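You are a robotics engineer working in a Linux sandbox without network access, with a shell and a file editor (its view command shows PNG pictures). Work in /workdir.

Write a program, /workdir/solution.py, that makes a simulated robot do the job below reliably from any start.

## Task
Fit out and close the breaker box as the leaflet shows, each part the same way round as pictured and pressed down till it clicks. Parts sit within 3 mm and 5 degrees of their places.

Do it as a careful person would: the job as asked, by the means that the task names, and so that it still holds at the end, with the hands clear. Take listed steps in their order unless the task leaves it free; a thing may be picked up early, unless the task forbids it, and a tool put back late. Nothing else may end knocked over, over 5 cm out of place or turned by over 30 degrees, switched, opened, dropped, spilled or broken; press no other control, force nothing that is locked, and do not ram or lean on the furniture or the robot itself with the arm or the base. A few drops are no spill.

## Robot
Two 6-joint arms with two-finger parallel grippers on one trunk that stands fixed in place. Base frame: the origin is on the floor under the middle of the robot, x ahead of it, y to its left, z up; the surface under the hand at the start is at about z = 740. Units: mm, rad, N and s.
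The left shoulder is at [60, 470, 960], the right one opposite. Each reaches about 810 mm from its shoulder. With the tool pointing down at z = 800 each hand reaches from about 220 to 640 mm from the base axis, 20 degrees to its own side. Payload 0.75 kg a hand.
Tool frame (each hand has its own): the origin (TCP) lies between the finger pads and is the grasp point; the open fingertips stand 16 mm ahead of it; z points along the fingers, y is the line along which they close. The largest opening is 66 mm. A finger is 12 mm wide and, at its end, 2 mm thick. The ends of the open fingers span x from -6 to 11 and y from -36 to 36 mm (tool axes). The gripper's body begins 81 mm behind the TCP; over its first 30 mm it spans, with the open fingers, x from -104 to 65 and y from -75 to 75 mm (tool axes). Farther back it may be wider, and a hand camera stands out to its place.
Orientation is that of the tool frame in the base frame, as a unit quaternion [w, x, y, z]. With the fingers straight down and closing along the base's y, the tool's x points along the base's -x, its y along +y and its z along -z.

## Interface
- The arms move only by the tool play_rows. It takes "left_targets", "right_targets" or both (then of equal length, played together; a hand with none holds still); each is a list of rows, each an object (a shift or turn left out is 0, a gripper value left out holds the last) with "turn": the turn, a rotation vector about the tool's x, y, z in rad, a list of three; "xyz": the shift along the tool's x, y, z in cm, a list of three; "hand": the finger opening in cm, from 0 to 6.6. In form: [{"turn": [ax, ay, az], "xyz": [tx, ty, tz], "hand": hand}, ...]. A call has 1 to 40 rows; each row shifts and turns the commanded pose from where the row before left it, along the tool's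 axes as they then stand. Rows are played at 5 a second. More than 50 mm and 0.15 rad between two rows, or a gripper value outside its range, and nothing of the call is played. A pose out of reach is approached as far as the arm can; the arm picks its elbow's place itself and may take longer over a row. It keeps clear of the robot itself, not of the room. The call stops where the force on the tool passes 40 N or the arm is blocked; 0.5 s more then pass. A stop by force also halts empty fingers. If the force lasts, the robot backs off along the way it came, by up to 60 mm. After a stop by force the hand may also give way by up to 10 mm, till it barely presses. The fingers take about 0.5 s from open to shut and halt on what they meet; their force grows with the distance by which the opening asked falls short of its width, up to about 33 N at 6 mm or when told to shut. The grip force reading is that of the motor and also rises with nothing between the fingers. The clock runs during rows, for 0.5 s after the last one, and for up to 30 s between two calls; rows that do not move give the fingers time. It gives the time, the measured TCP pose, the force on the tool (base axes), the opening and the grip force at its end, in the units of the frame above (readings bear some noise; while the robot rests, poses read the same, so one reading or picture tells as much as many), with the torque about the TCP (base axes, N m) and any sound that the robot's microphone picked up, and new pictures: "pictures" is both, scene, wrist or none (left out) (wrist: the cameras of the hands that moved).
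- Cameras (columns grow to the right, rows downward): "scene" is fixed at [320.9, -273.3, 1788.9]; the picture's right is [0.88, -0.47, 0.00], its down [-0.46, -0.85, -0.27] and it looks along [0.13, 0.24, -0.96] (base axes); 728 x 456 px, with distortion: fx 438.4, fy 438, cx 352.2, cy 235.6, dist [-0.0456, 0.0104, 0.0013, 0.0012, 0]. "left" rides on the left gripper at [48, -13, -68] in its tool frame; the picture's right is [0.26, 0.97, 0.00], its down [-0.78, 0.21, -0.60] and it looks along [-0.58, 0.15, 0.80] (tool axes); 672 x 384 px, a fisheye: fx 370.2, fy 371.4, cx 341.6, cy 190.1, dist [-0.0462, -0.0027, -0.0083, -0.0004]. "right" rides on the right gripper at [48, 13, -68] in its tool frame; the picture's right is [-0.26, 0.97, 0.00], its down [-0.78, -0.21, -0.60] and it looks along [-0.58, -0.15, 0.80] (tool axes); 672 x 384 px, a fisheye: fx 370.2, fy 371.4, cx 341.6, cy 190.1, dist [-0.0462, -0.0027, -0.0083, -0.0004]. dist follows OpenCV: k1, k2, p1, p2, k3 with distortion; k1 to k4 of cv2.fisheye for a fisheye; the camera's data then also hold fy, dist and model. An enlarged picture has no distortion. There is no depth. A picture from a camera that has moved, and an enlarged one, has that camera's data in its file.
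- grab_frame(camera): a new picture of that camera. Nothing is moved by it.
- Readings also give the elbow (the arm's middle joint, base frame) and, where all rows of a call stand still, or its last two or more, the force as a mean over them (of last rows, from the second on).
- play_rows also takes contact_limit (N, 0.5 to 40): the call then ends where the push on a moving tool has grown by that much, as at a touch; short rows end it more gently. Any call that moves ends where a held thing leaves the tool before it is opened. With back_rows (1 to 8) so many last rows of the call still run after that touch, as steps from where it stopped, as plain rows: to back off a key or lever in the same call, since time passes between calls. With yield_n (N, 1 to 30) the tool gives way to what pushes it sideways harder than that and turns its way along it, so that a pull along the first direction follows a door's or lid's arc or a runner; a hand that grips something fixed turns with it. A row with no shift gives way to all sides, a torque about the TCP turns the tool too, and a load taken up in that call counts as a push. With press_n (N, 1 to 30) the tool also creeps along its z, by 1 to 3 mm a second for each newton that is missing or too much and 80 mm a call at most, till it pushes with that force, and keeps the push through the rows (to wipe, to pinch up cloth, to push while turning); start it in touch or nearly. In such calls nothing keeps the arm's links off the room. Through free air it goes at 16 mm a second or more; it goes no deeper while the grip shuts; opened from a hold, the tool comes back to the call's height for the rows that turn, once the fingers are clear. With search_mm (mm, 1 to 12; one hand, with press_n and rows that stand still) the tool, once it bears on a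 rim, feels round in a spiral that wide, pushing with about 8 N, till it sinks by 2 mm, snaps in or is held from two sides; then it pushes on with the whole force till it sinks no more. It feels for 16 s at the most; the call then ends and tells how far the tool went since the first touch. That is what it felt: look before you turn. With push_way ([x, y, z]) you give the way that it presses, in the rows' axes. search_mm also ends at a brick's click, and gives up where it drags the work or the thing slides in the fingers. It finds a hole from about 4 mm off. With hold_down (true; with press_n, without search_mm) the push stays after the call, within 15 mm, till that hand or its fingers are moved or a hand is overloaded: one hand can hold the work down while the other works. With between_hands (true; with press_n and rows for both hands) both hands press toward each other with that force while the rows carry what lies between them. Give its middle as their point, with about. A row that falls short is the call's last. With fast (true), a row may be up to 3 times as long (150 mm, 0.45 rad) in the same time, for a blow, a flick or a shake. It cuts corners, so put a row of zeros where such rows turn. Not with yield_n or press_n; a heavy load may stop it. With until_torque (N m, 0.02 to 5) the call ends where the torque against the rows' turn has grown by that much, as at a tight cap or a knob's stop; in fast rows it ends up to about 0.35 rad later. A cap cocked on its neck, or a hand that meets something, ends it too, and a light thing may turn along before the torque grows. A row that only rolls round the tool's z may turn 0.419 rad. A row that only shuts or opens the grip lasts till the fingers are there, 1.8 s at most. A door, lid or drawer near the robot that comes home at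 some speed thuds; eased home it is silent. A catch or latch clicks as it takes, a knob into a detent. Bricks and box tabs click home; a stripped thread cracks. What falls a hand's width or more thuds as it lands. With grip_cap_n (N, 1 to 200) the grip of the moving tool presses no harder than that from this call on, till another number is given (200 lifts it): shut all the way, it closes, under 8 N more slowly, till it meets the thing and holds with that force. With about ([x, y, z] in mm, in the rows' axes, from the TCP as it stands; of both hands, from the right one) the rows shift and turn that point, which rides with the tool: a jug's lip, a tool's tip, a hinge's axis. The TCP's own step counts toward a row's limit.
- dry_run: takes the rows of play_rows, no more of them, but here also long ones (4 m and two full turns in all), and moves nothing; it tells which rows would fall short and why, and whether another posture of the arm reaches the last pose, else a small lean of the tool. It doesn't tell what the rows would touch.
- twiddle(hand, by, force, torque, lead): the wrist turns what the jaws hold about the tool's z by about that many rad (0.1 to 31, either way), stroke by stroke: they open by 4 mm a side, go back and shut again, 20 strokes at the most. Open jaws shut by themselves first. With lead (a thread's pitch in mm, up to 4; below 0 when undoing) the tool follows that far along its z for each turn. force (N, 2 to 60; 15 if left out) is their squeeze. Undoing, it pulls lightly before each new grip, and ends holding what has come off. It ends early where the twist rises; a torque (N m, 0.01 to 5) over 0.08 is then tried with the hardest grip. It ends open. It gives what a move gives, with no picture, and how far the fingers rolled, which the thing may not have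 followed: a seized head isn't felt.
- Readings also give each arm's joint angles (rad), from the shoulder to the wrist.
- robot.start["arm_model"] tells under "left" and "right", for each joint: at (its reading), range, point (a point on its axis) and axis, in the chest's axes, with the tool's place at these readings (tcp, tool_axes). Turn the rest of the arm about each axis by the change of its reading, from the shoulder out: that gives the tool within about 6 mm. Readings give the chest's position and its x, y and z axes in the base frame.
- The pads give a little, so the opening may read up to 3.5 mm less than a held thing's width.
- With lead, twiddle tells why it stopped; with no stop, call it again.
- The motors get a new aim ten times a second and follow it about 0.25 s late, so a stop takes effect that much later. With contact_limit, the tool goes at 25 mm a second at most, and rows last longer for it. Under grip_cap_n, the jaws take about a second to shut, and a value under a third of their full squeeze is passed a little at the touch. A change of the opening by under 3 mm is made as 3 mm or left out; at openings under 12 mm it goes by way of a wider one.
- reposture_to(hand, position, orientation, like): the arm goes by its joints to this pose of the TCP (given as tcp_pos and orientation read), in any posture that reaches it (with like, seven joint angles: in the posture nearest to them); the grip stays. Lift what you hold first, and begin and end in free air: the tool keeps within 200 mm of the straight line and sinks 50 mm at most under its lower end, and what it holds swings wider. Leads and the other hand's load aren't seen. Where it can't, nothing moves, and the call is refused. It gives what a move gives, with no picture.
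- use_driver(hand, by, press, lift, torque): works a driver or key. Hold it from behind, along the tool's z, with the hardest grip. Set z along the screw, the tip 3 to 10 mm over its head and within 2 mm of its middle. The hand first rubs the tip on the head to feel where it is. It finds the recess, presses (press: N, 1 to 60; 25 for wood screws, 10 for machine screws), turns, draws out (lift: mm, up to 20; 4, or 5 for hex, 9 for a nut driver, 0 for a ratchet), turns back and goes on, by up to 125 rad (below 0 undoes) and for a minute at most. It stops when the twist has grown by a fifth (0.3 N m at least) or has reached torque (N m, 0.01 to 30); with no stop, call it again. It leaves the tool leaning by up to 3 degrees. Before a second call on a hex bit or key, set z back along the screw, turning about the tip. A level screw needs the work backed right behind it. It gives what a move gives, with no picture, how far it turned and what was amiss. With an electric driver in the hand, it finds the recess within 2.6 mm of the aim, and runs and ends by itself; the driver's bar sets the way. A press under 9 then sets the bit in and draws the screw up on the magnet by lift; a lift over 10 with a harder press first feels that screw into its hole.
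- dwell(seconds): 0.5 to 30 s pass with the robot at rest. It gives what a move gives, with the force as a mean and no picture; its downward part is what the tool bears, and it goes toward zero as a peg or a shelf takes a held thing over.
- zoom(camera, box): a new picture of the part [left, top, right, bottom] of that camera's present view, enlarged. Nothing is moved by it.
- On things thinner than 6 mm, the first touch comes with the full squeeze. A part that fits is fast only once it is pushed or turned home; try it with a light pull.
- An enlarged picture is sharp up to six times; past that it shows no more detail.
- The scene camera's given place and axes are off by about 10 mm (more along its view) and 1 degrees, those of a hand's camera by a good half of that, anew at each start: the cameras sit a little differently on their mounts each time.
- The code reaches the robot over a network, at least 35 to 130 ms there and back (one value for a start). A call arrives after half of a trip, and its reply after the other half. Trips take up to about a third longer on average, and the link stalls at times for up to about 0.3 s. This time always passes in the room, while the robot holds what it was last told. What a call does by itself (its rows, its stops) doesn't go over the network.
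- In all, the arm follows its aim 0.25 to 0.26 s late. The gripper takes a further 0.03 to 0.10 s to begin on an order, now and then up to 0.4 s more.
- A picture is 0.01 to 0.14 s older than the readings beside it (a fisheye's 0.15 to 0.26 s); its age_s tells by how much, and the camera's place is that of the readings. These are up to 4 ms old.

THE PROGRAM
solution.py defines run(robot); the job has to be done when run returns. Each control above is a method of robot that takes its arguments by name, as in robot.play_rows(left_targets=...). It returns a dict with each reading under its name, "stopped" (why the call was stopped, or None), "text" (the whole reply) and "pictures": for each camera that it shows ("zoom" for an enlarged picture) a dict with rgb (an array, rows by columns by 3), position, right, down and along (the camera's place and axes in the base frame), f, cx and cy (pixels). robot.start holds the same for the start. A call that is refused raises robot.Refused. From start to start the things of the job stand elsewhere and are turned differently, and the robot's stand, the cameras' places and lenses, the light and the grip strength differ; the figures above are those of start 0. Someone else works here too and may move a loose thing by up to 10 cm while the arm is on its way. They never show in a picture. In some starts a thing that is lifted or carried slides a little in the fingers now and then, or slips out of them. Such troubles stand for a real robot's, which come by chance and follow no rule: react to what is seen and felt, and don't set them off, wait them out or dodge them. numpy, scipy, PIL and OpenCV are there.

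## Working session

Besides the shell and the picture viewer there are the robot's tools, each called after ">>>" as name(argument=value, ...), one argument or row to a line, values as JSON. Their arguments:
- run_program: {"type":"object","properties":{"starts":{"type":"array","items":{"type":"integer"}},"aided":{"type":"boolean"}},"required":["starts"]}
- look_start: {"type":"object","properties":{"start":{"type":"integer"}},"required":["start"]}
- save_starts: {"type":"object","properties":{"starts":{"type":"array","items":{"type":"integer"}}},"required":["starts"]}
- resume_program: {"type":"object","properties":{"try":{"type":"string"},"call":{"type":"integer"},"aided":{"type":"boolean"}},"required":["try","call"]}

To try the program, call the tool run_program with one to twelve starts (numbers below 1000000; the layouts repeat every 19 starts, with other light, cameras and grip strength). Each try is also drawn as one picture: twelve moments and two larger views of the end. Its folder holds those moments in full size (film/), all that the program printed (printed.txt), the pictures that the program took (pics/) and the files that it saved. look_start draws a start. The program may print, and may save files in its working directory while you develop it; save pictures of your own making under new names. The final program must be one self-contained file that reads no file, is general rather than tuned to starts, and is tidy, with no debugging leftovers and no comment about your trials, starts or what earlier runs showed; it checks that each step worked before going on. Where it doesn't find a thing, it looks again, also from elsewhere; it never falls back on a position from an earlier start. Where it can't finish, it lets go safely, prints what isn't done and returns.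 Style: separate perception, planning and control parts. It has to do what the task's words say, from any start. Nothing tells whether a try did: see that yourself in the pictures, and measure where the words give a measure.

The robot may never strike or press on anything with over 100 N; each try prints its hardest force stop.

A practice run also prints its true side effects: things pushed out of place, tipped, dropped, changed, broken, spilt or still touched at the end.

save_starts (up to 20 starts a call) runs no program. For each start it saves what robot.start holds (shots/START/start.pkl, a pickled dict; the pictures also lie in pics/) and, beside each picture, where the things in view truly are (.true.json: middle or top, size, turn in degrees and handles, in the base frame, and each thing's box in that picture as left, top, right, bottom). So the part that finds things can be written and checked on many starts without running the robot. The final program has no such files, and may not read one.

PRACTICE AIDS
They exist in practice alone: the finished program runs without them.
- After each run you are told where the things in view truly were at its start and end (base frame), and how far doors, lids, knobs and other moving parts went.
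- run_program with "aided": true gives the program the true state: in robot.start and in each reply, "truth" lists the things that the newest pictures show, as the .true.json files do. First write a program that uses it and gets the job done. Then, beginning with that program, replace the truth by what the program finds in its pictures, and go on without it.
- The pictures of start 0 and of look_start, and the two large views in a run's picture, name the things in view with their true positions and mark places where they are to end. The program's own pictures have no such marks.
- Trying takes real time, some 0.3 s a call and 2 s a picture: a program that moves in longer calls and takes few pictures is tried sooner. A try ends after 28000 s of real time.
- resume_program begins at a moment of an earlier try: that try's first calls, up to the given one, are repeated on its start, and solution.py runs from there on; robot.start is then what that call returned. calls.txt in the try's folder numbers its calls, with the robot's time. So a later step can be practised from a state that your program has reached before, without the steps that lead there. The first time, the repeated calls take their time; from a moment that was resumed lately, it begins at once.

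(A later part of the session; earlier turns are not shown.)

```bash
cd /workdir && cat src/g_plan.py
```

```text
# ======================================================================================
# Planning
# ======================================================================================

TIP = np.array([2.7, 0, 14])  # where the fingers pinch, in the tool's frame
LONGEST_REACH = 586           # from shoulder to wrist


def tool_at(point, closing, approach):
    """The tool's pose with its tip at a point."""
    return pose(point, np.stack([np.cross(closing, approach), closing, approach], -1)) @ pose(-TIP)


def leaning_tool(point, bearing, lean, roll):
    """The tool pointing down and by lean toward the bearing, rolled about itself (all in degrees)."""
    turn = rot(Z * bearing * DEG) @ rot(-Y * lean * DEG) @ rot(-Z * roll * DEG)
    return tool_at(point, turn[:, 1], -turn[:, 2])


def finger_cloud():
    levels = (16.5, 14, 11, 7, 3, -2, -8, -15, -23, -32, -42, -52, -64)
    sections = {-77: (-21, 22, 6, 30), -51: (-26, 28, 6, 30), -20: (-15, 19, 4, 21), 16.5: (-2.3, 7.7, 0.1, 2)}
    points = []
    for z in levels:
        x0, x1, y0, y1 = (np.interp(z, list(sections), column) for column in zip(*sections.values()))
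        points += itertools.product(np.linspace(x0, x1, 3 if z > 0 else 5), (y0, y1), [z])
    return np.vstack([np.array(points) * (1, side, 1) for side in (-1, 1)])


FINGER_CLOUD = finger_cloud()
BODY_CLOUD = np.vstack([np.r_[s.vertices, scatter_points(s, 1 / 400)[0]] for s in gripper_solids()])


def finger_points(tools, openings):
    x, y, z = apply_all(tools, FINGER_CLOUD)
    outward = np.float32(np.sign(FINGER_CLOUD[:, 1]) * np.reshape(openings, (-1, 1)) / 2)
    return [c + outward * np.float32(tools[:, i, 1:2]) for i, c in enumerate((x, y, z))]


def within_solids(points, solids, margin):
    inside = False
    for solid in solids:
        low, high = solid.vertices.min(0) - margin, solid.vertices.max(0) + margin
        inside = inside | np.all([(c > a) & (c < b) for c, a, b in zip(points, low, high)], axis=0).any(1)
    return inside


class Grasps(NamedTuple):
    """Tool poses in a part's frame, and the width and the cost of each."""
    tools: np.ndarray
    widths: np.ndarray
    costs: np.ndarray


@functools.cache
def grasps_of(shape):
    """The grasps that pinch two opposite faces."""
    pad = np.array([(x, 0, z) for x in (-1, 2.7, 6.4) for z in np.arange(5, 16.5)])
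    rows = []
    for axis, (low, high) in shape.grips:
        closing, u, v = np.roll(np.eye(3), -axis, 0)
        middle, half = (low + high) / 2, (high - low) / 2
        for a, b, angle, way in itertools.product((0, -1, 1), (0, -1, 1), np.arange(0, 360, 10) * DEG, (1, -1)):
            offset, approach = a * u + b * v, np.cos(angle) * u + np.sin(angle) * v
            if offset @ approach > 0.6:
                continue
            tool = tool_at(middle + offset * np.maximum(half / 2, half - 8), way * closing, approach)
            touching = apply(tool, pad)[(abs(apply(tool, pad) - middle) < half).all(1)]
            if len(touching) > 0.2 * len(pad):
                lever = np.linalg.norm(np.cross(touching.mean(0) - shape.middle, closing))
                rows.append((tool, 2 * half[axis], 2 * (1 - len(touching) / len(pad)) ** 2 + 0.015 * lever))
    tools, widths, costs = map(np.array, zip(*rows))
    free = ~(within_solids(finger_points(tools, widths + 1.5), shape.solids, 0.5)
             | within_solids(finger_points(tools, widths + 10), shape.solids, 0.5)
             | within_solids(apply_all(tools, BODY_CLOUD), shape.solids, 7))
    return Grasps(tools[free], widths[free], costs[free])


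def posture_costs(arm, tools, caution=1):
    """How awkward each pose is for the arm; infinite where it cannot get there and rise from there."""
    q, reach = arm.model.solve(tools)
    raised, raised_reach = arm.model.solve(shifted(tools, 35 * Z))
    low, high = arm.chain.limits.T + caution * np.outer((1, -1), [0.12, 0.03, 0.12, 0.12, 0.12, 0.15])
    good = ((q > low) & (q < high) & (raised > low) & (raised < high) & (abs(raised - q) < 0.55 - 0.2 * caution)).all(-1)
    good &= (reach > 230) & (np.maximum(reach, raised_reach) < LONGEST_REACH + 8 * (1 - caution))
    good &= (q[..., 4] > 0.12 + 0.13 * caution) & (abs(q[..., 3]) < 2.5 - 0.3 * caution)
    cost = ((np.maximum(reach - 530, 0) / 40) ** 2 + 4 * np.maximum(0.5 - q[..., 4], 0)
            + 1.0 * (1 + tools[..., 2, 2]) + 0.03 * q[..., 5] ** 2)
    return np.where(good, cost, np.inf)


class Room:
    """Tells how much room the hand has among the things on the table."""

    MARGINS = ((0.8, 0.7, np.inf), (3, 2, 1.5), (6, 3, 0.4))  # sideways, downward, cost if not kept

    def __init__(self, relief):
        self.relief = relief
        self.layers = [relief.widened(by).ravel() for by in (0.8, 3, 6, 10, 16)]

    def costs(self, tools, openings):
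        x, y, z = finger_points(tools, openings)
        bx, by, bz = apply_all(tools, BODY_CLOUD)
        fingers, body, cost = Relief.cells(x, y), Relief.cells(bx, by), 0
        for i, (sideways, downward, penalty) in enumerate(self.MARGINS):
            tight = ((z - self.layers[i][fingers] < downward).sum(1)
                     + 2 * (bz - self.layers[i + 2][body] < 4 + 2 * sideways).sum(1))
            cost = cost + np.where(tight > 0, penalty * np.minimum(0.5 + tight / 12, 1.6), 0)
        return cost

    def opening(self, tool, width):
        """The widest opening, within reason, that is no tighter a fit than the narrowest."""
        options = np.minimum(width + np.array([16, 11, 6]), 66)
        return options[np.argmin(self.costs(np.array([tool] * 3), options) + (0, 0.5, 1.2))]

    def grasp_costs(self, arms, grasps, places):
        """Costs, by place, arm and grasp, of holding a part that lies in each of the places."""
        result = np.full((len(places), len(arms), len(grasps.tools)), np.inf, np.float32)
        for row, place in zip(result, places):
            up = place[2, :3] @ grasps.tools[:, :3, :3]
            some = np.flatnonzero((up[:, 2] < -0.3) & (abs(up[:, 1]) < 0.6))
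            tools = place @ grasps.tools[some]
            cost = np.array([posture_costs(arm, tools) for arm in arms]) + grasps.costs[some] / 2 + 4 * up[some, 1] ** 2
            reached = np.isfinite(cost).any(0)
            row[:, some[reached]] = cost[:, reached] + self.costs(tools[reached], grasps.widths[some[reached]] + 6)
        return result

    def fitting_costs(self, arms, grasps, places):
        """The same for pressing it home, which goes best from over its middle."""
        tips = grasps.tools[:, :3] @ np.r_[TIP, 1]
        lever = abs(np.cross(tips, grasps.tools[:, :3, 1])[:, 2])
        return 1.5 * self.grasp_costs(arms, grasps, places) + 0.06 * lever + 0.003 * lever ** 2

    def parking_places(self, shape, allowed=True):
        """Poses in which a part can be put down on the free, flat parts of the board."""
        flat = (abs(self.relief.heights) < 0.5) & allowed
        space = cv2.distanceTransform(np.uint8(flat), cv2.DIST_L2, 5) * Relief.CELL
        places, rating, result = Relief.places(), np.minimum(space, 50) + 0.01 * space, []
        while len(result) < 16 and rating.max() > 16:
            spot = places.reshape(-1, 2)[rating.argmax()]
            rating[np.linalg.norm(places - spot, axis=-1) < 55] = 0
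            result.append(pose([*spot, 0], shape.parks) @ pose(-shape.middle))
        result = np.concatenate(result)
        x, y, z = apply_all(result, shape.skin)
        result = shifted(result, -z.min(1)[:, None] * Z)[space.ravel()[Relief.cells(x, y)].min(1) > 7]
        rails = (abs(places - BUSBAR_RAILS[:2]) < (9, 56)).all(-1)
        if shape is BUSBAR and ((self.relief.heights < 9) & allowed)[rails].all():
            result = np.concatenate([result, pose(BUSBAR_RAILS, YAWS[::6]) @ pose(-X)])
        return result

    def nearest_place(self, part, hold):
        """A place to put a held part down in."""
        places = (self.parking_places(part.shape) @ part.shape.swaps[:, None]).reshape(-1, 4, 4)
        costs = self.grasp_costs([hold.arm], hold.grasps, places).ravel()
        if np.isinf(costs.min(initial=np.inf)):
            raise Setback(f'there is no place for the {part.shape.name}')
        return places[np.argmin(costs + np.linalg.norm(places[:, :3, 3] - part.middle, axis=1) / 100)]

    def headroom(self, tool, opening, load):
        """How far above a pose the hand and its load are well clear of everything."""
        x, y, z = apply(tool, hand_cloud(opening, load)).T
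        return max((self.layers[2][Relief.cells(x, y)] - z).max(), 0) + 12

    def route(self, arm, goal, opening, lowest):
        """Joint waypoints from where the arm is to the goal: straight up, across, straight down."""
        points, best = hand_cloud(opening, arm.load), (-np.inf, None)
        for height in range(lowest, 240, 20):
            up, down = (rise(arm, tool, height - apply(tool, points)[:, 2].min()) for tool in (arm.tool, goal))
            across = np.linspace(up[-1], down[-1], 40)
            x, y, z = apply_all(np.array([arm.model.forward(q) for q in across]), points)
            best = max(best, ((z - self.layers[4][Relief.cells(x, y)]).min(), (up, down[::-1])), key=lambda r: r[0])
            if best[0] > 18:
                break
        if best[0] < 0:
            raise Setback('there is no free way for the arm')
        return best[1]


def hand_cloud(opening, load):
    fingers = FINGER_CLOUD + np.sign(FINGER_CLOUD) * Y * opening / 2
    return np.vstack([fingers, BODY_CLOUD] + ([apply(load.local, load.shape.skin)] if load else []))


def within_reach(arm, tool, reach=LONGEST_REACH):
    """The pose drawn in level toward the shoulder as far as need be."""
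    wrist = apply(tool, -arm.chain.hand * Z) - arm.model.shoulder[:3, 3]
    out = wrist * (1, 1, 0)
    return shifted(tool, -unit(out) * max(np.linalg.norm(out) - np.sqrt(reach ** 2 - wrist[2] ** 2), 0))


def rise(arm, tool, height):
    """Joint angles along the way up from a pose."""
    heights = np.linspace(0, max(height, 0), int(np.ceil(max(height, 0) / 15)) + 1)
    return [arm.joints_for(within_reach(arm, shifted(tool, h * Z), LONGEST_REACH + 4)) for h in heights]


class Hold(NamedTuple):
    """An arm's grasp on a part."""
    arm: 'Arm'
    grasp: np.ndarray
    width: float
    cost: float

    @property
    def grasps(self):
        return Grasps(self.grasp[None], np.array([self.width]), np.zeros(1))


def cheapest_hold(arms, grasps, costs):
    arm, grasp = np.unravel_index(costs.argmin(), costs.shape)
    return Hold(arms[arm], grasps.tools[grasp], grasps.widths[grasp], costs.min())


class Transfer:
    """The cheapest ways to bring a part to one of some goals.

    Where no single hold does it well, the part is put down on the way, to be taken by another
    grasp or by the other hand.
    """

    DETOUR = 3

    def __init__(self, room, arms, shape, goals, pressed):
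        self.room, self.arms, self.shape, self.goals = room, arms, shape, goals
        self.grasps, self.goal_costs = grasps_of(shape), room.fitting_costs if pressed else room.grasp_costs
        self.direct = self.goal_costs(arms, self.grasps, goals).min(0)

    def detours(self):
        """The places on the way, the cost of going on from each, and that of going on from each hold."""
        places = self.room.parking_places(self.shape)
        costs, holding = self.room.grasp_costs(self.arms, self.grasps, places), np.float32(self.direct)
        tools = self.grasps.tools
        alike = KDTree(tools.reshape(-1, 16)).query((self.shape.swaps[:, None] @ tools).reshape(-1, len(tools), 16))[1]
        for _ in range(4):
            onward = (costs + holding).min((1, 2)) + self.DETOUR
            holding = np.minimum(holding, (costs + onward[:, None, None]).min(0, initial=np.inf))[:, alike].min(1)
        return (places @ self.shape.swaps[:, None]).reshape(-1, 4, 4), np.tile(onward, len(alike)), holding

    def take(self, placed, like=None):
        """The best hold on the part as it lies; one that resembles the given hold is preferred."""
        costs = self.room.grasp_costs(self.arms, self.grasps, placed[None])[0]
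        if like:
            costs[self.arms.index(like.arm)] -= 1.5 * np.exp(-((self.grasps.tools - like.grasp)[:, :3, :3] ** 2).sum((1, 2)))
        hold = cheapest_hold(self.arms, self.grasps, costs + self.direct)
        if hold.cost > costs.min() + self.direct.min() + self.DETOUR:
            hold = cheapest_hold(self.arms, self.grasps, costs + self.detours[2])
        return hold

    def put(self, hold):
        """Where the part goes next from a hold, and whether that is a goal."""
        direct = self.goal_costs([hold.arm], hold.grasps, self.goals).ravel()
        if direct.min() > self.direct.min() + self.DETOUR:
            places, onward, _ = self.detours
            costs = self.room.grasp_costs([hold.arm], hold.grasps, places).ravel() + np.minimum(onward, 1000)
            if costs.min(initial=np.inf) < direct.min():
                return places[costs.argmin()], False
        if np.isinf(direct.min()):
            raise Setback(f'there is no place for the {self.shape.name}')
        return self.goals[direct.argmin()], True


def tipped(base, rise):
    """The base's pose with its front raised."""
    return base @ pose(78 * X, rot(Y * rise / 156)) @ pose(-78 * X)


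def drawn_out(distance):
    """The base's pose when it is drawn toward the robot: it rides on the nest's rim."""
    return tipped(shifted(NEST, -distance * X), 4 * 156 / (157 - distance) if distance else 0)


STATIONS = [drawn_out(distance) for distance in (0, 40, 75)]


def plan_stations(scene):
    """For each line of the leaflet, where the base is to stand so that an arm reaches that place well."""
    costs = np.zeros((len(LEAFLET), len(STATIONS)))
    for column, station in enumerate(STATIONS):
        relief = Relief([Part(BASE, station)], scene.fixtures)
        for row, (shape, place) in enumerate(LEAFLET):
            goal = station @ pose(place)
            costs[row, column] = Room(relief).fitting_costs(scene.arms, grasps_of(shape), goal @ shape.swaps).min()
            relief = Relief([Part(shape, goal)], relief.heights)
    costs = np.maximum(np.minimum(costs, 50) - 2, 0) ** 2 + 0.05 * np.arange(len(STATIONS))
    change = 6 * (1 - np.eye(len(STATIONS)))
    ways = [(cost, []) for cost in change[0]]
    for row in costs:
        ways = [min((total + change[old, new] + row[new], way + [new]) for old, (total, way) in enumerate(ways))
                for new in range(len(STATIONS))]
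    return [STATIONS[i] for i in min((total + back, way) for back, (total, way) in zip(change[0], ways))[1]]


def plan_base_hold(scene, handle, station):
    """A hold on the base, or on the cover on it, that serves both here and at the station."""
    grasps, costs = grasps_of(handle.shape), 0
    for base in (scene.base.local, station):
        carry = base @ inv(scene.base.local)
        fitted = [Part(p.shape, carry @ p.world) for p in scene.parts if scene.base in p.chain() and p is not handle]
        room = Room(Relief(fitted, scene.relief(scene.base).heights))
        costs = costs + room.grasp_costs(scene.arms, grasps, carry @ handle.world[None])[0]
    return cheapest_hold(scene.arms, grasps, costs + 0.05 * abs(grasps.tools[:, 1] @ np.r_[TIP, 1]))


def plan_touch(scene, point):
    """An arm and a pose in which its shut fingers end just over a point."""
    tools = np.array([leaning_tool(point + 7 * Z, bearing, lean, roll) for bearing in range(-90, 91, 15)
                      for lean in range(0, 51, 10) for roll in (-90, 0, 90)])
    grasps = Grasps(tools, np.full(len(tools), -6), 4 * (1 + tools[:, 2, 2]))
    return cheapest_hold(scene.arms, grasps, Room(scene.relief()).grasp_costs(scene.arms, grasps, pose()[None])[0])


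def swept_by_base(station, points, margin):
    """Which of the points (x, y) the base covers at a station."""
    return (abs(points - station[:2, 3]) < BASE.high[:2] + margin).all(-1)
```

```bash
cd /workdir && cat src/f_scene.py; cat dev.py
```

```text
# ======================================================================================
# Perception: the whole scene
# ======================================================================================

class Scene:
    """What lies where, as far as the cameras have shown it."""

    AREA = np.array([[-230, -540], [310, 500]])

    def __init__(self, robot):
        self.robot, self.lens = robot, robot.start['pictures']['scene']
        self.board = Frame(pose(), None, board_solids())
        self.base = Part(BASE, NEST)
        self.parts, self.arms = [self.base], []
        self.camera = Camera(shifted(camera_pose(self.lens), [-520, 0, -748]), Frame(pose()))
        self.fixtures = Relief([self.board]).heights

    @property
    def robot_pose(self):
        return self.camera.world @ inv(camera_pose(self.lens))

    def loose(self, shape=None):
        return [p for p in self.parts if p.parent is None and (p.shape is shape if shape else p is not self.base)]

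    def bodies(self, without=None):
        things = [p for p in self.parts if without not in p.chain()]
        return [self.board] + things + [f for arm in self.arms for f in arm.fingers + arm.links]

    def relief(self, without=None):
        hands = {arm.hand for arm in self.arms} | {without}
        return Relief([p for p in self.parts if hands.isdisjoint(p.chain())], self.fixtures)

    def zoom(self, low, high):
        """A picture from the scene camera of a block of space; None if that lies outside its view."""
        lens, size = self.lens, np.array(self.lens['rgb'].shape[1::-1])
        points = apply(inv(self.camera.world), list(itertools.product(*zip(low, high))))
        matrix = np.array([[lens['f'], 0, lens['cx']], [0, lens.get('fy', lens['f']), lens['cy']], [0, 0, 1]])
        pixels = cv2.projectPoints(points, 0 * X, 0 * X, matrix, np.array(lens.get('dist', np.zeros(5))))[0][:, 0]
        first, last = np.clip([pixels.min(0), pixels.max(0)], 0, size)
        if (last - first).min() < 8:
            return None
        extent = np.maximum(last - first, size / 6)
        first = np.clip((first + last - extent) / 2, 0, size - extent)
        return self.robot.zoom(camera='scene', box=[int(v) for v in (*first, *(first + extent))])['pictures']['zoom']

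    def find_board(self):
        """Works out the scene camera's pose over the board."""
        origin, bodies = self.camera.parent, self.bodies()
        view = View(self.zoom((-260, -480, 0), (260, 480, 0)), self.camera)
        align(view, bodies, origin, spread((60, 60, 15), (1, 1, 2)))
        align(view, bodies, origin, spread(15, 1), 4)
        views = [View(self.zoom((-170, y - 150, 0), (170, y + 150, 0)), self.camera) for y in (-280, 0, 280)]
        refine(views, bodies, bodies, {origin: (origin.local, spread(15, 1.5))}, (12, 8, 8, 5, 3, 2, 2))
        return agreement(views, bodies, [self.board])[0]

    def mosaic(self):
        """The table from the scene camera as if that looked straight down, a millimetre to a pixel."""
        (x0, y0), (x1, y1) = self.AREA
        x, y, height = self.camera.world[:3, 3]
        camera = Camera(pose([x, y, height], np.array([Y, X, -Z]).T))
        camera.tint = self.camera.tint
        rgb = np.zeros((x1 - x0, y1 - y0, 3), np.uint8)
        for rows, columns in itertools.product(np.array_split(np.arange(x0, x1), 2), np.array_split(np.arange(y0, y1), 4)):
            tile = self.zoom((rows[0], columns[0], 0), (rows[-1], columns[-1], 0))
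            if tile is not None:
                points = apply(inv(self.camera.world), rows[:, None, None] * X + columns[:, None] * Y)
                pixels = tile['f'] * points[..., :2] / points[..., 2:] + (tile['cx'], tile['cy'])
                rgb[np.ix_(rows - x0, columns - y0)] = sample(tile['rgb'], pixels)
        return View({'rgb': rgb, 'f': height, 'cx': y - y0, 'cy': x - x0}, camera)

    def missing(self, shape):
        return sum(s is shape for s, _ in LEAFLET) + (shape is BASE) - sum(p.shape is shape for p in self.parts)

    def discover(self, view):
        """Looks in a view for the parts that are not accounted for."""
        for shape in 2 * LARGEST_FIRST:
            for material in dict.fromkeys((shape.mark, shape.material)):
                if self.missing(shape):
                    self.parts += self.look_for(shape, material, view, self.missing(shape))

    def look_for(self, shape, material, view, count):
        heights, evidence, finds = self.relief().without_ridges(), Evidence(view, self.bodies(), 2), {}
        ambiguous = any(self.missing(other) for other in LARGEST_FIRST if other is not shape and other.radius == shape.radius)
        guesses = [guess_poses(shape, material, evidence, heights, pixel)
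                   for pixel in evidence.leads(shape, material, count + 3)] + guess_stands(shape, evidence)
        for score, seeds in sorted(guesses, key=lambda guess: -guess[0]):
            trace('lead', shape.name, seeds[0][:3, 3].round(), score)
            if score < 0.4 or sum(fit > 0.12 + 0.2 * score for fit in finds.values()) >= count:
                break
            part = Part(shape, seeds[0])
            part.close_up = self.zoom(part.middle - shape.radius, part.middle + shape.radius * (X + Y))
            views = [View(part.close_up, self.camera)] if part.close_up else []
            views += [view] if view.camera.parent or not views else []
            fit, mark = locate(part, views, self.bodies(), heights, seeds)
            fit *= near_board(part.middle) * (mark > 0.3 or not ambiguous)
            part.local = max(part.local @ shape.twins, key=lambda placed: placed[2, 2])
            part.fit = fit  # DEV
            rivals = [other for other in finds if np.linalg.norm(other.middle - part.middle) < 0.6 * shape.radius]
            if fit > max([0.17] + [finds[other] for other in rivals]):
                finds = {other: finds[other] for other in finds if other not in rivals} | {part: fit}
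        return sorted(finds, key=finds.get, reverse=True)[:count]

    def strays(self, view):
        """The lying parts that a view does not show where they were."""
        bodies = self.bodies()
        evidence, result = Evidence(view, bodies, 2), []
        for part in self.loose():
            cells = cv2.erode(np.uint8(evidence.owners == bodies.index(part)), disc(0.8)) > 0
            cells &= cv2.dilate(np.uint8(evidence.materials == OTHER), disc(6)) == 0
            wrong = (evidence.explained[cells] < 0.15).sum() / (cells.sum() + 6)
            trace('    stray?', part.shape.name, cells.sum(), wrong) if wrong > 0.2 else 0
            if wrong > (0.25 if part.shape is COVER else 0.45):
                result.append(part)
        return result

    def overview(self):
        return View(self.zoom((-200, -440, 0), (220, 420, 0)), self.camera)

    def confirm(self, part):
        """Fits a lying part to a new close-up.  Returns whether it is there."""
        part.close_up = self.zoom(part.middle - part.shape.radius, part.middle + part.shape.radius * (X + Y))
        return part.close_up is not None and self.relocate(part, [View(part.close_up, self.camera)])

    def relocate(self, part, views):
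        before, others = part.local, self.bodies(part)
        fit = locate(part, views, others, self.relief(part).without_ridges(), np.array([before] * 5))[0]
        found = fit > 0.13 and agreement(views[:1], others + [part], [part], 4)[0] > 0.2
        part.local = part.shape.nearest(part.local, before) if found else before
        return found

    def survey(self, doubtful=()):
        """Finds the parts that are missing or have moved; the doubtful ones get a close look."""
        view = self.mosaic()
        for part in [p for p in self.loose() if p in doubtful] + [p for p in self.strays(view) if p not in doubtful]:
            if not self.confirm(part):
                self.parts.remove(part)
        self.discover(view)
        self.map_surroundings(view)
        trace('survey', view, *self.loose())
        return view  # DEV

    def map_surroundings(self, view):
        """Marks as tall whatever stands beside the board, what lies out of view, and the robot's stand."""
        evidence, places = Evidence(view, self.bodies(), 2), Relief.places()
        foreign = (evidence.explained < 0.2) & (view.likeness(SHADE, evidence.grid) < 0.5)
        foreign &= np.maximum(view.likeness(YELLOW, evidence.grid), view.likeness(PINE, evidence.grid)) <= view.likeness(
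            WHITE, evidence.grid) + 0.1
        x, y = np.moveaxis(view.on_plane(evidence.grid, 0)[..., :2], -1, 0)
        foreign &= (x > -190) & ((x > 175) | (abs(y) > 425))
        _, labels, stats, _ = cv2.connectedComponentsWithStats(cv2.morphologyEx(np.uint8(foreign), cv2.MORPH_OPEN, disc(2)))
        foreign = np.uint8((labels > 0) & (stats[labels, cv2.CC_STAT_AREA] > 400))
        foreign = sample(cv2.morphologyEx(foreign, cv2.MORPH_CLOSE, disc(10)), (places - self.AREA[0])[..., ::-1] / 2) > 0
        x = places[..., 0]
        foreign |= (x > -200) & ((places < self.AREA[0]) | (places > self.AREA[1])).any(-1)
        heights = np.where(foreign, 80 + 1.8 * np.maximum(x - 200, 0), -8)
        stand = apply(self.robot_pose, [210, 0, 845])
        heights[x < stand[0]] = stand[2]
        self.fixtures = Relief([self.board], np.float32(heights)).heights


def glance(scene, arm, base_doubt=1):
    """A view from the hand's camera, by which the arm's model and the base's pose are corrected."""
    picture = scene.robot.zoom(camera=arm.name, box=[75, 0, 615, 200])['pictures']['zoom']
    view, model, base = View(picture, arm.camera, arm.links), arm.model, scene.base
    if len(model.mounts) < 3:
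        information = refine([view], arm.fingers, arm.fingers, {arm.camera: (model.mount, 2 * model.covariance[12:, 12:])},
                             (5, 3, 2, 2) if model.mounts else (50, 30, 20, 12, 8, 5, 3, 2))
        model.add_mount(arm.camera.local, information)
        arm.place_frames()
    bodies, doubt = scene.bodies(), model.doubt(arm.q)
    traced = [scene.board, base] + [p for p in scene.parts if p.parent is base and p.shape.material == WHITE]
    priors = {arm.hand: (arm.tool, 2 * doubt),
              base: (base.local, base_doubt ** 2 * base.leeway((0.8, 0.8, 0.15), (0.1, 0.15, 0.4)))}
    if np.trace(doubt[:3, :3]) + 150 ** 2 * np.trace(doubt[3:, 3:]) > 5 ** 2:
        align(view, bodies, arm.hand, doubt)
    information = refine([view], bodies, traced, priors, (12 * base_doubt, 12, 8, 5, 3, 2))
    fit, count = agreement([view], bodies, traced)
    trace('glance', arm.name, fit, count, (arm.tool - priors[arm.hand][0])[:3, 3], 'base', base.local[:3, 3], rotvec(base.local) / DEG)
    if fit > 0.3 and count > 40:
        shared = information[:6, 6:] @ np.linalg.solve(information[6:, 6:] + np.linalg.inv(priors[base][1]), information[6:, :6])
        model.add_sighting(arm.q, arm.tool, information[:6, :6] - shared)
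        arm.correction = (arm.q, difference(model.forward(arm.q), arm.camera.world @ inv(model.mount)))
    else:
        base.local = priors[base][0]
    arm.place_frames()
    return view


def refit_held(scene, part, view):
    """Finds how a part sits between the fingers, where it can slide and swing.  Returns how well it fits."""
    others, shape, results = scene.bodies(part), part.shape, []
    evidence, rng, seeds = Evidence(view, others, 5), np.random.default_rng(0), part.local[None]
    for size in (1, 0.5, 0.25, 0.12):
        steps = rng.normal(size=(600 // len(seeds), len(seeds), 3)) * (7, 25 * DEG, 7) * size
        swings = Rotation.from_rotvec((steps * Y).reshape(-1, 3)).as_matrix().reshape(*steps.shape, 3)
        poses = (pose(TIP + steps * (X + Z), swings) @ pose(-TIP) @ seeds).reshape(-1, 4, 4)
        seeds = poses[np.argsort(-evidence.score(shape, part.parent.world @ poses, 1.5))[:10]]
    for start, play in ((part.gripped, 0.6), (part.gripped, 3), (seeds[0], 1.5)):
        carry, part.local = adjoint(inv(start) @ pose(TIP)), start
        leeway = carry @ spread((play, 0.4, play), (1, 2 + play, 1)) @ carry.T
        refine([view], others + [part], [part], {part: (start, leeway)}, (12, 8, 5, 3, 2) if play < 2 else (24, 16, 8, 5, 3, 2))
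        results.append((agreement([view], others + [part], [part])[0], part.local))
    trace('  held', *[r[0] for r in results], *[apart(part.gripped, r[1])[0] for r in results])
    (fit, part.local), slipped = results[0], max(results[1:], key=lambda r: r[0])
    if slipped[0] > 1.25 * fit + 0.03:
        fit, part.local = slipped
        part.gripped = part.local
    return fit
# development harness: logs calls, keeps pictures
import pickle, time, os, sys, copyreg, traceback, resource
np.set_printoptions(precision=1,suppress=True,linewidth=200,legacy='1.25')
LOG=open('log.txt','w'); DEV={}; TIMES={}; T0=time.time()
def log(*a): print(*a,file=LOG,flush=True)
class Spy:
    KNOWN=('tcp_pos','orientation','contact_force','mean force','moment','gripper_width','grasp_force','joint angles','elbow','chest','joints allow','stops so far')
    def __init__(s,robot): s.r=robot; s.start=robot.start; s.Refused=robot.Refused; s.n=0; s.truth=robot.start.get('truth'); s.last=robot.start; s.b=s.truth and [np.array(t['centre'])-((0,0,0) if 'board' in t['name'] else (55,0,19)) for t in s.truth if 'breaker box' in t['name']][0]
    def __getstate__(s): return dict(n=s.n,truth=s.truth,b=s.b)
    def __setstate__(s,d): s.__dict__.update(d)
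    def __getattr__(s,k):
        if k.startswith('_') or k=='r': raise AttributeError(k)
        def f(**kw):
            t=time.time(); r=getattr(s.r,k)(**kw); s.n+=1; TIMES[k]=TIMES.get(k,0)+np.array([1,time.time()-t])
            if r.get('truth'): s.truth=r['truth']
            if k not in('zoom','grab_frame'):
                s.last=r; odd=[l for l in r['text'].split('\n')[1:] if not any(w in l.split(':')[0] for w in s.KNOWN)]
                if odd or r['stopped']: log('   !!',s.n,odd,r['stopped'])
            if os.path.exists('STOP') or os.path.exists('/workdir/STOP'): raise SystemError('stopped by hand')
            return r
        return f
def overlay(view,bodies,traced=None,spacing=5,flip=True):
    im=view.rgb.copy(); o=view.outline(bodies,traced or bodies,spacing)
    if len(o):
        for p in view.pixels(o.in_camera()): cv2.circle(im,(int(round(p[0]*16)),int(round(p[1]*16))),10,(255,0,255),-1,cv2.LINE_AA,4)
    return im[::-1,::-1] if flip else im
def shape_named(n): return [s for s in LARGEST_FIRST if s.name==n][0]
def picklable():
    import types; m=types.ModuleType(__name__); m.__dict__.update(globals()); sys.modules[__name__]=m; copyreg.pickle(Shape,lambda s:(shape_named,(s.name,)))
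def fmt(a):
    R=DEV['robot']
    if isinstance(a,(float,np.floating)): return f'{a:.2f}'
    if isinstance(a,Part):
        s=f'<{a.shape.name[:7]} {a.middle.round(0)} t{np.arccos(np.clip(a.world[2,2],-1,1))/DEG:.0f}'; T=[t for t in R.truth or [] if a.shape.name.split()[0] in t['name']]
        if T:
            t=min(T,key=lambda t:np.linalg.norm(t['centre']-R.b-a.middle)); s+=f"/{t['tilt']:.0f} err {a.middle-t['centre']+R.b}"
            if t['tilt']<20: s+=' dy%.0f'%((np.arctan2(a.world[1,0],a.world[0,0])/DEG-t['yaw'])%180-90)
        return s+'>'
    if isinstance(a,View):
        sc=DEV['job'].scene; cv2.imwrite(f'v{R.n:04d}.jpg',overlay(a,sc.bodies())[...,::-1])
        pickle.dump(dict(cam=a.camera.world,tint=a.camera.tint,parts=[(p.shape.name,p.world,p.parent is not None) for p in sc.parts],arms=[(m.tool,m.opening,m.camera is a.camera) for m in sc.arms]),open(f's{R.n:04d}.pkl','wb')); return f'v{R.n}'
    if isinstance(a,Job):
        pickle.dump(a,open(f'job{R.n}.pkl','wb')); return f"t={R.last['t']:.0f} real={time.time()-T0:.0f} cpu={time.process_time():.0f} mem={resource.getrusage(0).ru_maxrss//1024}"
    if isinstance(a,tuple): return ' '.join(map(fmt,a))
    return str(a)
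def trace(*a):
    if not str(a[0]).startswith('lead'): log(DEV['robot'].n,*map(fmt,a))
RESUME=None
JL=open('joints.txt','w'); real_send=Arm.send
def send(s,aims,opening=None,still=0):
    q0,a0=s.q,s.aim
    try: real_send(s,aims,opening,still)
    finally: print(s.robot.n,s.side,sys._getframe(2).f_code.co_name,len(aims),still,int(s.load is not None),*['%.4f'%v for v in np.r_[q0,a0,s.aim,s.q,s.force]],file=JL,flush=True)
Arm.send=send
real_run=run; real_init=Job.__init__
def init(s,robot): DEV['job']=s; real_init(s,robot)
Job.__init__=init
def run(robot):
    picklable()
    try:
        if RESUME:
            job=DEV['job']=pickle.load(open('/workdir/runs/'+RESUME,'rb')); R=DEV['robot']=job.robot; R.r=robot; R.last=R.start=robot.start; R.Refused=robot.Refused
            job.stations=plan_stations(job.scene); job.work()
        else:
            R=DEV['robot']=Spy(robot); real_run(R)
    except Exception: log(traceback.format_exc()); print('CRASH')
    log('END',TIMES)
```

```bash
cd /workdir && cat src/b_models.py
```

```text
# ======================================================================================
# Models
# ======================================================================================

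MAT, WOOD, PINE, WHITE, DARK, BLUE, GREEN, ORANGE, AMBER, RED, YELLOW, BRASS, GREY, SHADE, OTHER = range(15)


class Solid:
    """A convex piece of one material."""

    def __init__(self, vertices, material, traced=True):
        self.vertices = np.array(vertices, float)
        self.material = material
        hull = ConvexHull(self.vertices)
        self.planes, face = np.unique(hull.equations.round(5), axis=0, return_inverse=True)
        face = face.ravel()
        edges = [sorted(set(hull.simplices[i]) & set(hull.simplices[j])) + [face[i], face[j]]
                 for i, others in enumerate(hull.neighbors) for j in others
                 if traced and face[i] < face[j]]
        self.edges = np.array([e for e in edges if np.linalg.norm(
            self.vertices[e[0]] - self.vertices[e[1]]) > 3], int).reshape(-1, 4)


def extents(x, y, z):
    """Lowest and highest corner of a block; a range is (from, to) or a half width."""
    return np.sort(np.array([(-r, r) if np.isscalar(r) else r for r in (x, y, z)], float), axis=1).T


def box(x, y, z, material, corner=0.0, traced=True):
    """A block, whose upright edges may be rounded."""
    low, high = extents(x, y, z)
    cuts = [corner * np.array([1 - np.cos(a), 1 - np.sin(a), 0]) for a in np.linspace(0, np.pi / 2, 4 if corner else 1)]
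    return Solid([(low + high) / 2 + np.array(s) * ((high - low) / 2 - cut)
                  for s in itertools.product((-1, 1), repeat=3) for cut in cuts], material, traced)


def frame_of(x, y, inner, outer, z, material):
    """Four walls round (x, y), given the half sizes of the hole and of the outside."""
    return [wall for s in (-1, 1) for wall in (
        box((x + s * inner[0], x + s * outer[0]), (y - outer[1], y + outer[1]), z, material),
        box((x - inner[0], x + inner[0]), (y + s * inner[1], y + s * outer[1]), z, material))]


STANDS = [(-65, 180 + 50 * i, 10) for i in range(5)] + [(75, 215, 19), (75, 345, 19)]  # x, y, half gap
BUSBAR_RAILS = np.array([-111, 0, 0])


def board_solids():
    solids = [box(159, 409, (-1, 0), MAT, corner=6), box(160, 410, (-8, -1), PINE, corner=6),
              box((-198, 195), (-560, 440), (-30, -8), WOOD, traced=False)]
    solids += frame_of(55, 0, (79, 121), (91, 133), (0, 4), PINE)
    for s in (-1, 1):
        solids += [box((x - 30, x + 30), (y + s * gap, y + s * (gap + 4)), (0, 8), PINE)
                   for x, y, gap in STANDS]
        solids.append(box(BUSBAR_RAILS[0] + s * np.array([1.5, 5.5]), 50, (0, 8), PINE))
    return solids


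def base_solids():
    solids = [box(78, 120, (0, 3), WHITE, corner=5), box((75, 78), 116, (3, 24), WHITE),
              box((-78, -75), 116, (3, 6), WHITE), box((-78, -75), 46.5, (6, 24), WHITE),
              box(20.8, (99.5, 107.1), (3, 37.8), YELLOW),
              box(13.5, (-108, 99.3), (3, 4), WHITE)]
    for s in (-1, 1):
        solids += [box(74, (s * 117, s * 120), (3, 24), WHITE),
                   box((-78, -75), (s * 73.5, s * 116), (6, 24), WHITE),
                   box((s * 12.5, s * 17.5), (-108, 99.3), (10, 11), WHITE),
                   box((s * 12.5, s * 13.5), (-108, 99.3), (4, 10), WHITE)]
        solids += [Solid([(t * 70 + a * w, s * 112 + b * w, z) for a in (-1, 1) for b in (-1, 1)
                          for w, z in ((4.5, 3), (4.5, 28), (1.5, 34))], WHITE) for t in (-1, 1)]
        solids += frame_of(58, s * 48, (6.5, 26.5), (9.5, 29.5), (3, 11), BLUE if s > 0 else GREEN)
    return solids


def module_solids(width, colour):
    w = width / 2 - 0.1
    return [box(41, w, (6, 38), WHITE), box(22.5, w, (38, 64), WHITE),
            box((-41, -18), w, (0, 6), WHITE), box((18, 41), w, (0, 6), WHITE),
            box((-18.5, -1), w - 2, (64, 64.1), DARK), box((-16.3, -7.7), w - 2.8, (64, 70.5), colour)]


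def bar_solids(colour):
    return [box(5.85, 25.85, (0, 21.8), colour), box(4, 24, (21.8, 30), BRASS)]


def entry_solids():
    boss = [(x, 6.6 * np.cos(a), 9 + 6.6 * np.sin(a)) for x in (-6.9, 6.9) for a in np.arange(12) * 30 * DEG]
    return ([box((s * 2.2, s * 6.8), 16.8, (0.2, 17.8), DARK) for s in (-1, 1)]
            + [box(2.2, 13, (0.2, 17.8), DARK), Solid(boss, GREY)])


def busbar_solids():
    return ([box((-3.9, 6.4), 52.9, (8, 14.9), ORANGE), box((-6.35, 2.35), 8.85, (14.9, 28.8), ORANGE)]
            + [box((0, 2), (y - 3, y + 3), (0, 8), ORANGE) for y in range(-45, 46, 18)])


def cover_solids():
    solids = frame_of(0, 0, (23, 99.1), (72, 114), (42, 45), WHITE)
    for s in (-1, 1):
        solids += [box((s * 72, s * 78), 115, (42, 45), WHITE), box(73, (s * 114, s * 120), (42, 45), WHITE),
                   box((s * 75, s * 78), 115, (0, 42), WHITE), box(73, (s * 117, s * 120), (0, 42), WHITE),
                   box((s * 59.7, s * 67.3), 34.7, (45, 60), WHITE)]
        solids += [box((t * 68, t * 78), (s * 110, s * 120), (0, 45), WHITE, corner=4.9) for t in (-1, 1)]
    return solids + [box((-39.5, -26.5), 99.6, (45, 45.1), YELLOW)]


def plate_solids():
    return [box(24.8, 8.4, (3, 11.8), WHITE), box(22.4, 8.2, (0, 3), WHITE)]


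def finger_solids(side):
    """A finger, lofted through sections (z, x from and to, y from and to); it shuts at y = 0."""
    sections = ((16.5, -2.3, 7.7, 0.3, 2), (-15, -13.4, 13.9, 3.3, 16.3),
                (-48, -25, 21, 6.5, 31), (-81, -25, 21, 6.5, 31))
    rings = [[(x, side * y, s[0]) for x in s[1:3] for y in s[3:]] for s in sections]
    return [Solid(np.vstack(rings[:2]), DARK), Solid(np.vstack(rings[1:]), DARK, traced=False)]


def prism(outline, y, material=OTHER):
    """An outline in x and z, drawn out between two values of y."""
    return Solid([(x, end, z) for x, z in outline for end in y], material, traced=False)


def gripper_solids():
    """Rail, the two cameras, housing and wrist."""
    return [box(22, 75, (-104, -77), OTHER, traced=False),
            prism([(-100, -98), (-111, -120), (-70, -139), (-20, -133), (-20, -112), (-63, -114)], (-22, 22)),
            prism([(20, -84), (54, -67), (65, -80), (52, -93), (20, -93)], (-25, 25)),
            box((-39, 22), 25, (-133, -88), OTHER, traced=False), box(36, 36, (-235, -133), OTHER, traced=False)]


def scatter_points(solid, density):
    """Points spread evenly over a solid, their normals, and the area that each stands for."""
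    hull = ConvexHull(solid.vertices)
    a, b, c = solid.vertices[hull.simplices].transpose(1, 0, 2)
    areas = np.linalg.norm(np.cross(b - a, c - a), axis=1) / 2
    count = int(areas.sum() * density) + 1
    at = (np.arange(count) + 0.5) * areas.sum() / count
    face = np.searchsorted(np.cumsum(areas), at)
    u = np.sqrt((np.cumsum(areas)[face] - at) / areas[face])[:, None]
    v = (np.arange(count) * 0.618034 + 0.5)[:, None] % 1
    return (a[face] + u * ((1 - v) * (b - a)[face] + v * (c - a)[face]), hull.equations[face, :3],
            np.full(count, areas.sum() / count))


def pierced(solid, origins, directions):
    """For each origin and direction: whether that ray meets the solid."""
    slope = directions @ solid.planes[:, :3].T + 1e-9
    t = -(origins @ solid.planes[:, :3].T + solid.planes[:, 3])[:, None] / slope
    return np.where(slope < 0, t, 0).max(-1) < np.where(slope < 0, 1e9, t).min(-1)


def sphere(count):
    z, angle = np.linspace(-1, 1, 2 * count + 1)[1::2], np.arange(count) * 2.399963
    return np.c_[np.sqrt(1 - z * z) * np.cos(angle), np.sqrt(1 - z * z) * np.sin(angle), z]


SIGHT_LINES = sphere(150)
RESTS = np.array([rot(v * 90 * DEG) for v in (0 * X, X, -X, Y, -Y, 2 * X)]).round()
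UPRIGHT, ON_SIDE, ON_FACE, UPSIDE_DOWN = [0], [1, 2], [3, 4], [5]
YAWS = np.array([rot(Z * a * DEG) for a in range(0, 360, 30)])


def distinct_turns(rests, twins):
    kept = []
    for turn in (YAWS @ RESTS[list(rests), None]).reshape(-1, 3, 3):
        if not any(abs(k @ twins[:, :3, :3] - turn).max((1, 2)).min() < 0.01 for k in kept):
            kept.append(turn)
    return np.array(kept)


class Shape:
    """A kind of part.

    mark is the material by which it is told.  A grip is the axis along which the fingers shut and
    the block that they pinch.  parks are the rests in which it may be put down, twins the half
    turns that leave its look as it is, and swaps those of them in which it also fits.
    """

    def __init__(self, name, solids, mark, grips, parks, twins=(), rests=range(6)):
        self.name, self.solids, self.grips = name, solids, grips
        self.material, self.mark = solids[0].material, mark
        vertices = np.vstack([s.vertices for s in solids])
        self.corners = vertices[ConvexHull(vertices).vertices]
        self.low, self.high = vertices.min(0), vertices.max(0)
        self.middle, self.radius = (self.low + self.high) / 2, np.linalg.norm(self.high - self.low) / 2
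        self.twins = np.array([pose(self.middle, rot(axis * np.pi)) @ pose(-self.middle) for axis in (0 * Z, *twins)])
        self.swaps = self.twins[self.twins[:, 2, 2] > 0]
        self.turns, self.parks = distinct_turns(rests, self.twins), distinct_turns(parks, self.swaps)
        self.ups = RESTS[UPRIGHT + parks, 2] @ self.twins[:, :3, :3]
        self.sample_faces()
        self.sample_edges()
        self.skin = np.vstack([self.corners, self.edge_points])

    def oddness(self, poses):
        """How far each pose is from the rests in which such a part mostly lies."""
        overturned = -(poses[:, 2, :3] @ self.twins[:, :3, 2].T).max(1)
        return 1 - (poses[:, 2, :3] @ self.ups.reshape(-1, 3).T).max(1).clip(0, 1) + 0.5 * overturned.clip(0, 1)

    def upright(self, placed):
        """The pose with its z turned up, and its middle and the bearing of its x left as they are."""
        return pose(apply(placed, self.middle), rot(Z * np.arctan2(placed[1, 0], placed[0, 0]))) @ pose(-self.middle)

    def hidden(self, points, directions):
        return np.any([pierced(s, points, directions) for s in self.solids], axis=0).T

    def sample_faces(self):
        """Points on the surface, and for each line of sight the share that each has in what shows."""
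        areas = np.array([ConvexHull(s.vertices).area for s in self.solids])
        materials = np.array([s.material for s in self.solids])
        self.areas = np.bincount(materials, areas)
        stress = np.where(materials == self.material, 1, max(1, 0.16 * areas.sum() / self.areas[self.mark]))
        density = (200 + 4 * self.radius) / (areas @ stress)
        patches = [scatter_points(s, k * density) for s, k in zip(self.solids, stress)]
        source = np.repeat(np.arange(len(areas)), [len(p[0]) for p in patches])
        points, normals, weights = map(np.concatenate, zip(*patches))
        seen = ~self.hidden(points + 0.05 * normals, SIGHT_LINES) | (abs(SIGHT_LINES @ normals.T) < 0.05)
        outside = seen.mean(0) > 0.1
        self.points, self.normals, self.materials = points[outside], normals[outside], materials[source[outside]]
        self.exposure = np.float32(seen * weights * stress[source])[:, outside]
        self.exposure /= (self.exposure * np.maximum(SIGHT_LINES @ self.normals.T, 0)).sum(1).mean()

    def sample_edges(self):
        """Points on the edges, and for each line of sight the share that each has in the outline."""
        rows, spacing = [], 2 + self.radius / 8
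        for solid in (s for s in self.solids if s.material != GREY):
            low, high = solid.vertices.min(0), solid.vertices.max(0)
            for axis, a, b in itertools.product(range(3), (-1, 1), (-1, 1)):
                out, along, count = np.roll([0, a, b], axis), np.eye(3)[axis], round((high - low)[axis] / spacing)
                rows += [((low + high + (out + t * along) * (high - low)) / 2, along, out)
                         for t in np.linspace(-1, 1, 2 * count + 1)[1::2]]
        points, along, out = np.array(rows).transpose(1, 0, 2)
        front, back = (~self.hidden(points + 0.05 * out, way * SIGHT_LINES) for way in (1, -1))
        sharp = (front & back).mean(0) > 0.08
        self.edge_points, self.edge_axes = points[sharp], along[sharp].argmax(1)
        self.edge_exposure = np.float32(front * (0.3 + 0.7 * back))[:, sharp]
        self.edge_exposure /= self.edge_exposure.sum(1, keepdims=True)

    def nearest(self, placed, like):
        """Of the poses in which the part looks as placed, the one most like the given."""
        return min(placed @ self.twins, key=lambda p: apart(p, like)[1])


def grip(axis, x, y, z):
    return axis, extents(x, y, z)


def module(name, width, colour):
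    w = width / 2 - 0.1
    grips = [grip(axis, 22.5, w, (38, 64)) for axis in (0, 1)] + [grip(1, 30, w, (6, 38))]
    return Shape(name, module_solids(width, colour), colour,
                 grips + [grip(2, x, w, (0, 38)) for x in ((-41, -25), (25, 41))], UPRIGHT + ON_SIDE)


def bar(name, colour):
    grips = [grip(0, 6, 14, (4, 22)), grip(0, 6, 14, (12, 22)), grip(1, 6, 26, (4, 22)), grip(2, 4, 14, (0, 30))]
    return Shape(name, bar_solids(colour), colour, grips, UPRIGHT + ON_FACE, [Z])


BASE = Shape('base', base_solids(), YELLOW, [grip(0, (-78, -75), 40, (8, 24))], UPRIGHT, rests=UPRIGHT)
COVER = Shape('cover', cover_solids(), YELLOW,
              [grip(0, x, 20, (45, 60)) for x in ((-67.5, -59.5), (59.5, 67.5))], UPRIGHT, rests=UPRIGHT)
MAIN_SWITCH, SAFETY_SWITCH = module('main switch', 36, RED), module('safety switch', 36, BLUE)
ORANGE_BREAKER, GREEN_BREAKER, BLACK_BREAKER = (
    module(name + ' breaker', 18, colour) for name, colour in (('orange', AMBER), ('green', GREEN), ('black', DARK)))
NEUTRAL_BAR, EARTH_BAR = bar('neutral bar', BLUE), bar('earth bar', GREEN)
BUSBAR = Shape('busbar', busbar_solids(), ORANGE,
               [grip(axis, (-6.5, 2.5), 9, (15, 29)) for axis in (0, 1)] + [grip(0, (-4.5, 6.5), 14, (8, 15))], ON_FACE)
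PLATE = Shape('blanking plate', plate_solids(), WHITE,
              [grip(0, 25, 8.8, (4, 12)), grip(1, 14, 8.8, (4, 12)), grip(2, 14, 8, (0, 12))],
              UPRIGHT + ON_SIDE + UPSIDE_DOWN, [Z])
ENTRY = Shape('cable entry', entry_solids(), DARK,
              [grip(0, 7, 10, (0, 18)), grip(1, 7, 17, (0, 18)), grip(2, 7, 10, (0, 18))], UPRIGHT + ON_FACE + UPSIDE_DOWN, [X, Y, Z])

# The leaflet: each part, in the order of fitting, with its place in the base.
LEAFLET = ([(ENTRY, (-76.5, y, 6)) for y in (60, -60)]
           + [(NEUTRAL_BAR, (58, 48, 3)), (EARTH_BAR, (58, -48, 3)), (MAIN_SWITCH, (0, 81, 5)), (SAFETY_SWITCH, (0, 45, 5))]
           + [(shape, (0, 18 - 18 * i, 5))
              for i, shape in enumerate([ORANGE_BREAKER] + 2 * [BLACK_BREAKER] + 2 * [GREEN_BREAKER])]
           + [(BUSBAR, (-35, -9, 35)), (COVER, (0, 0, 24)), (PLATE, (0, -72, 66)), (PLATE, (0, -90, 66))])
LARGEST_FIRST = [BASE, COVER, MAIN_SWITCH, SAFETY_SWITCH, ORANGE_BREAKER, GREEN_BREAKER, BLACK_BREAKER,
                 BUSBAR, NEUTRAL_BAR, EARTH_BAR, ENTRY, PLATE]
NEST = pose([55, 0, 0])

# Where a part is lined up before it enters its seat, and where a fingertip may press on it.
LEAD_INS = {ENTRY: (0, 0, 22), NEUTRAL_BAR: (0, 0, 12), EARTH_BAR: (0, 0, 12), BUSBAR: (0, 0, 12),
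            COVER: (0, 0, 15), PLATE: (0, -1, 8)}
PRESS_SPOTS = {ENTRY: [(0, 0, 18)], NEUTRAL_BAR: [(0, 0, 30)], EARTH_BAR: [(0, 0, 30)], BUSBAR: [(-2, 0, 29)],
               COVER: [(-36, 0, 45), (36, 0, 45), (-36, 70, 45), (-36, -70, 45)], PLATE: [(0, 0, 12), (8, 0, 12)]}
MODULE_LEAD_IN, MODULE_SPOTS = (0, -5, 10), [(10, 0, 64)]
```

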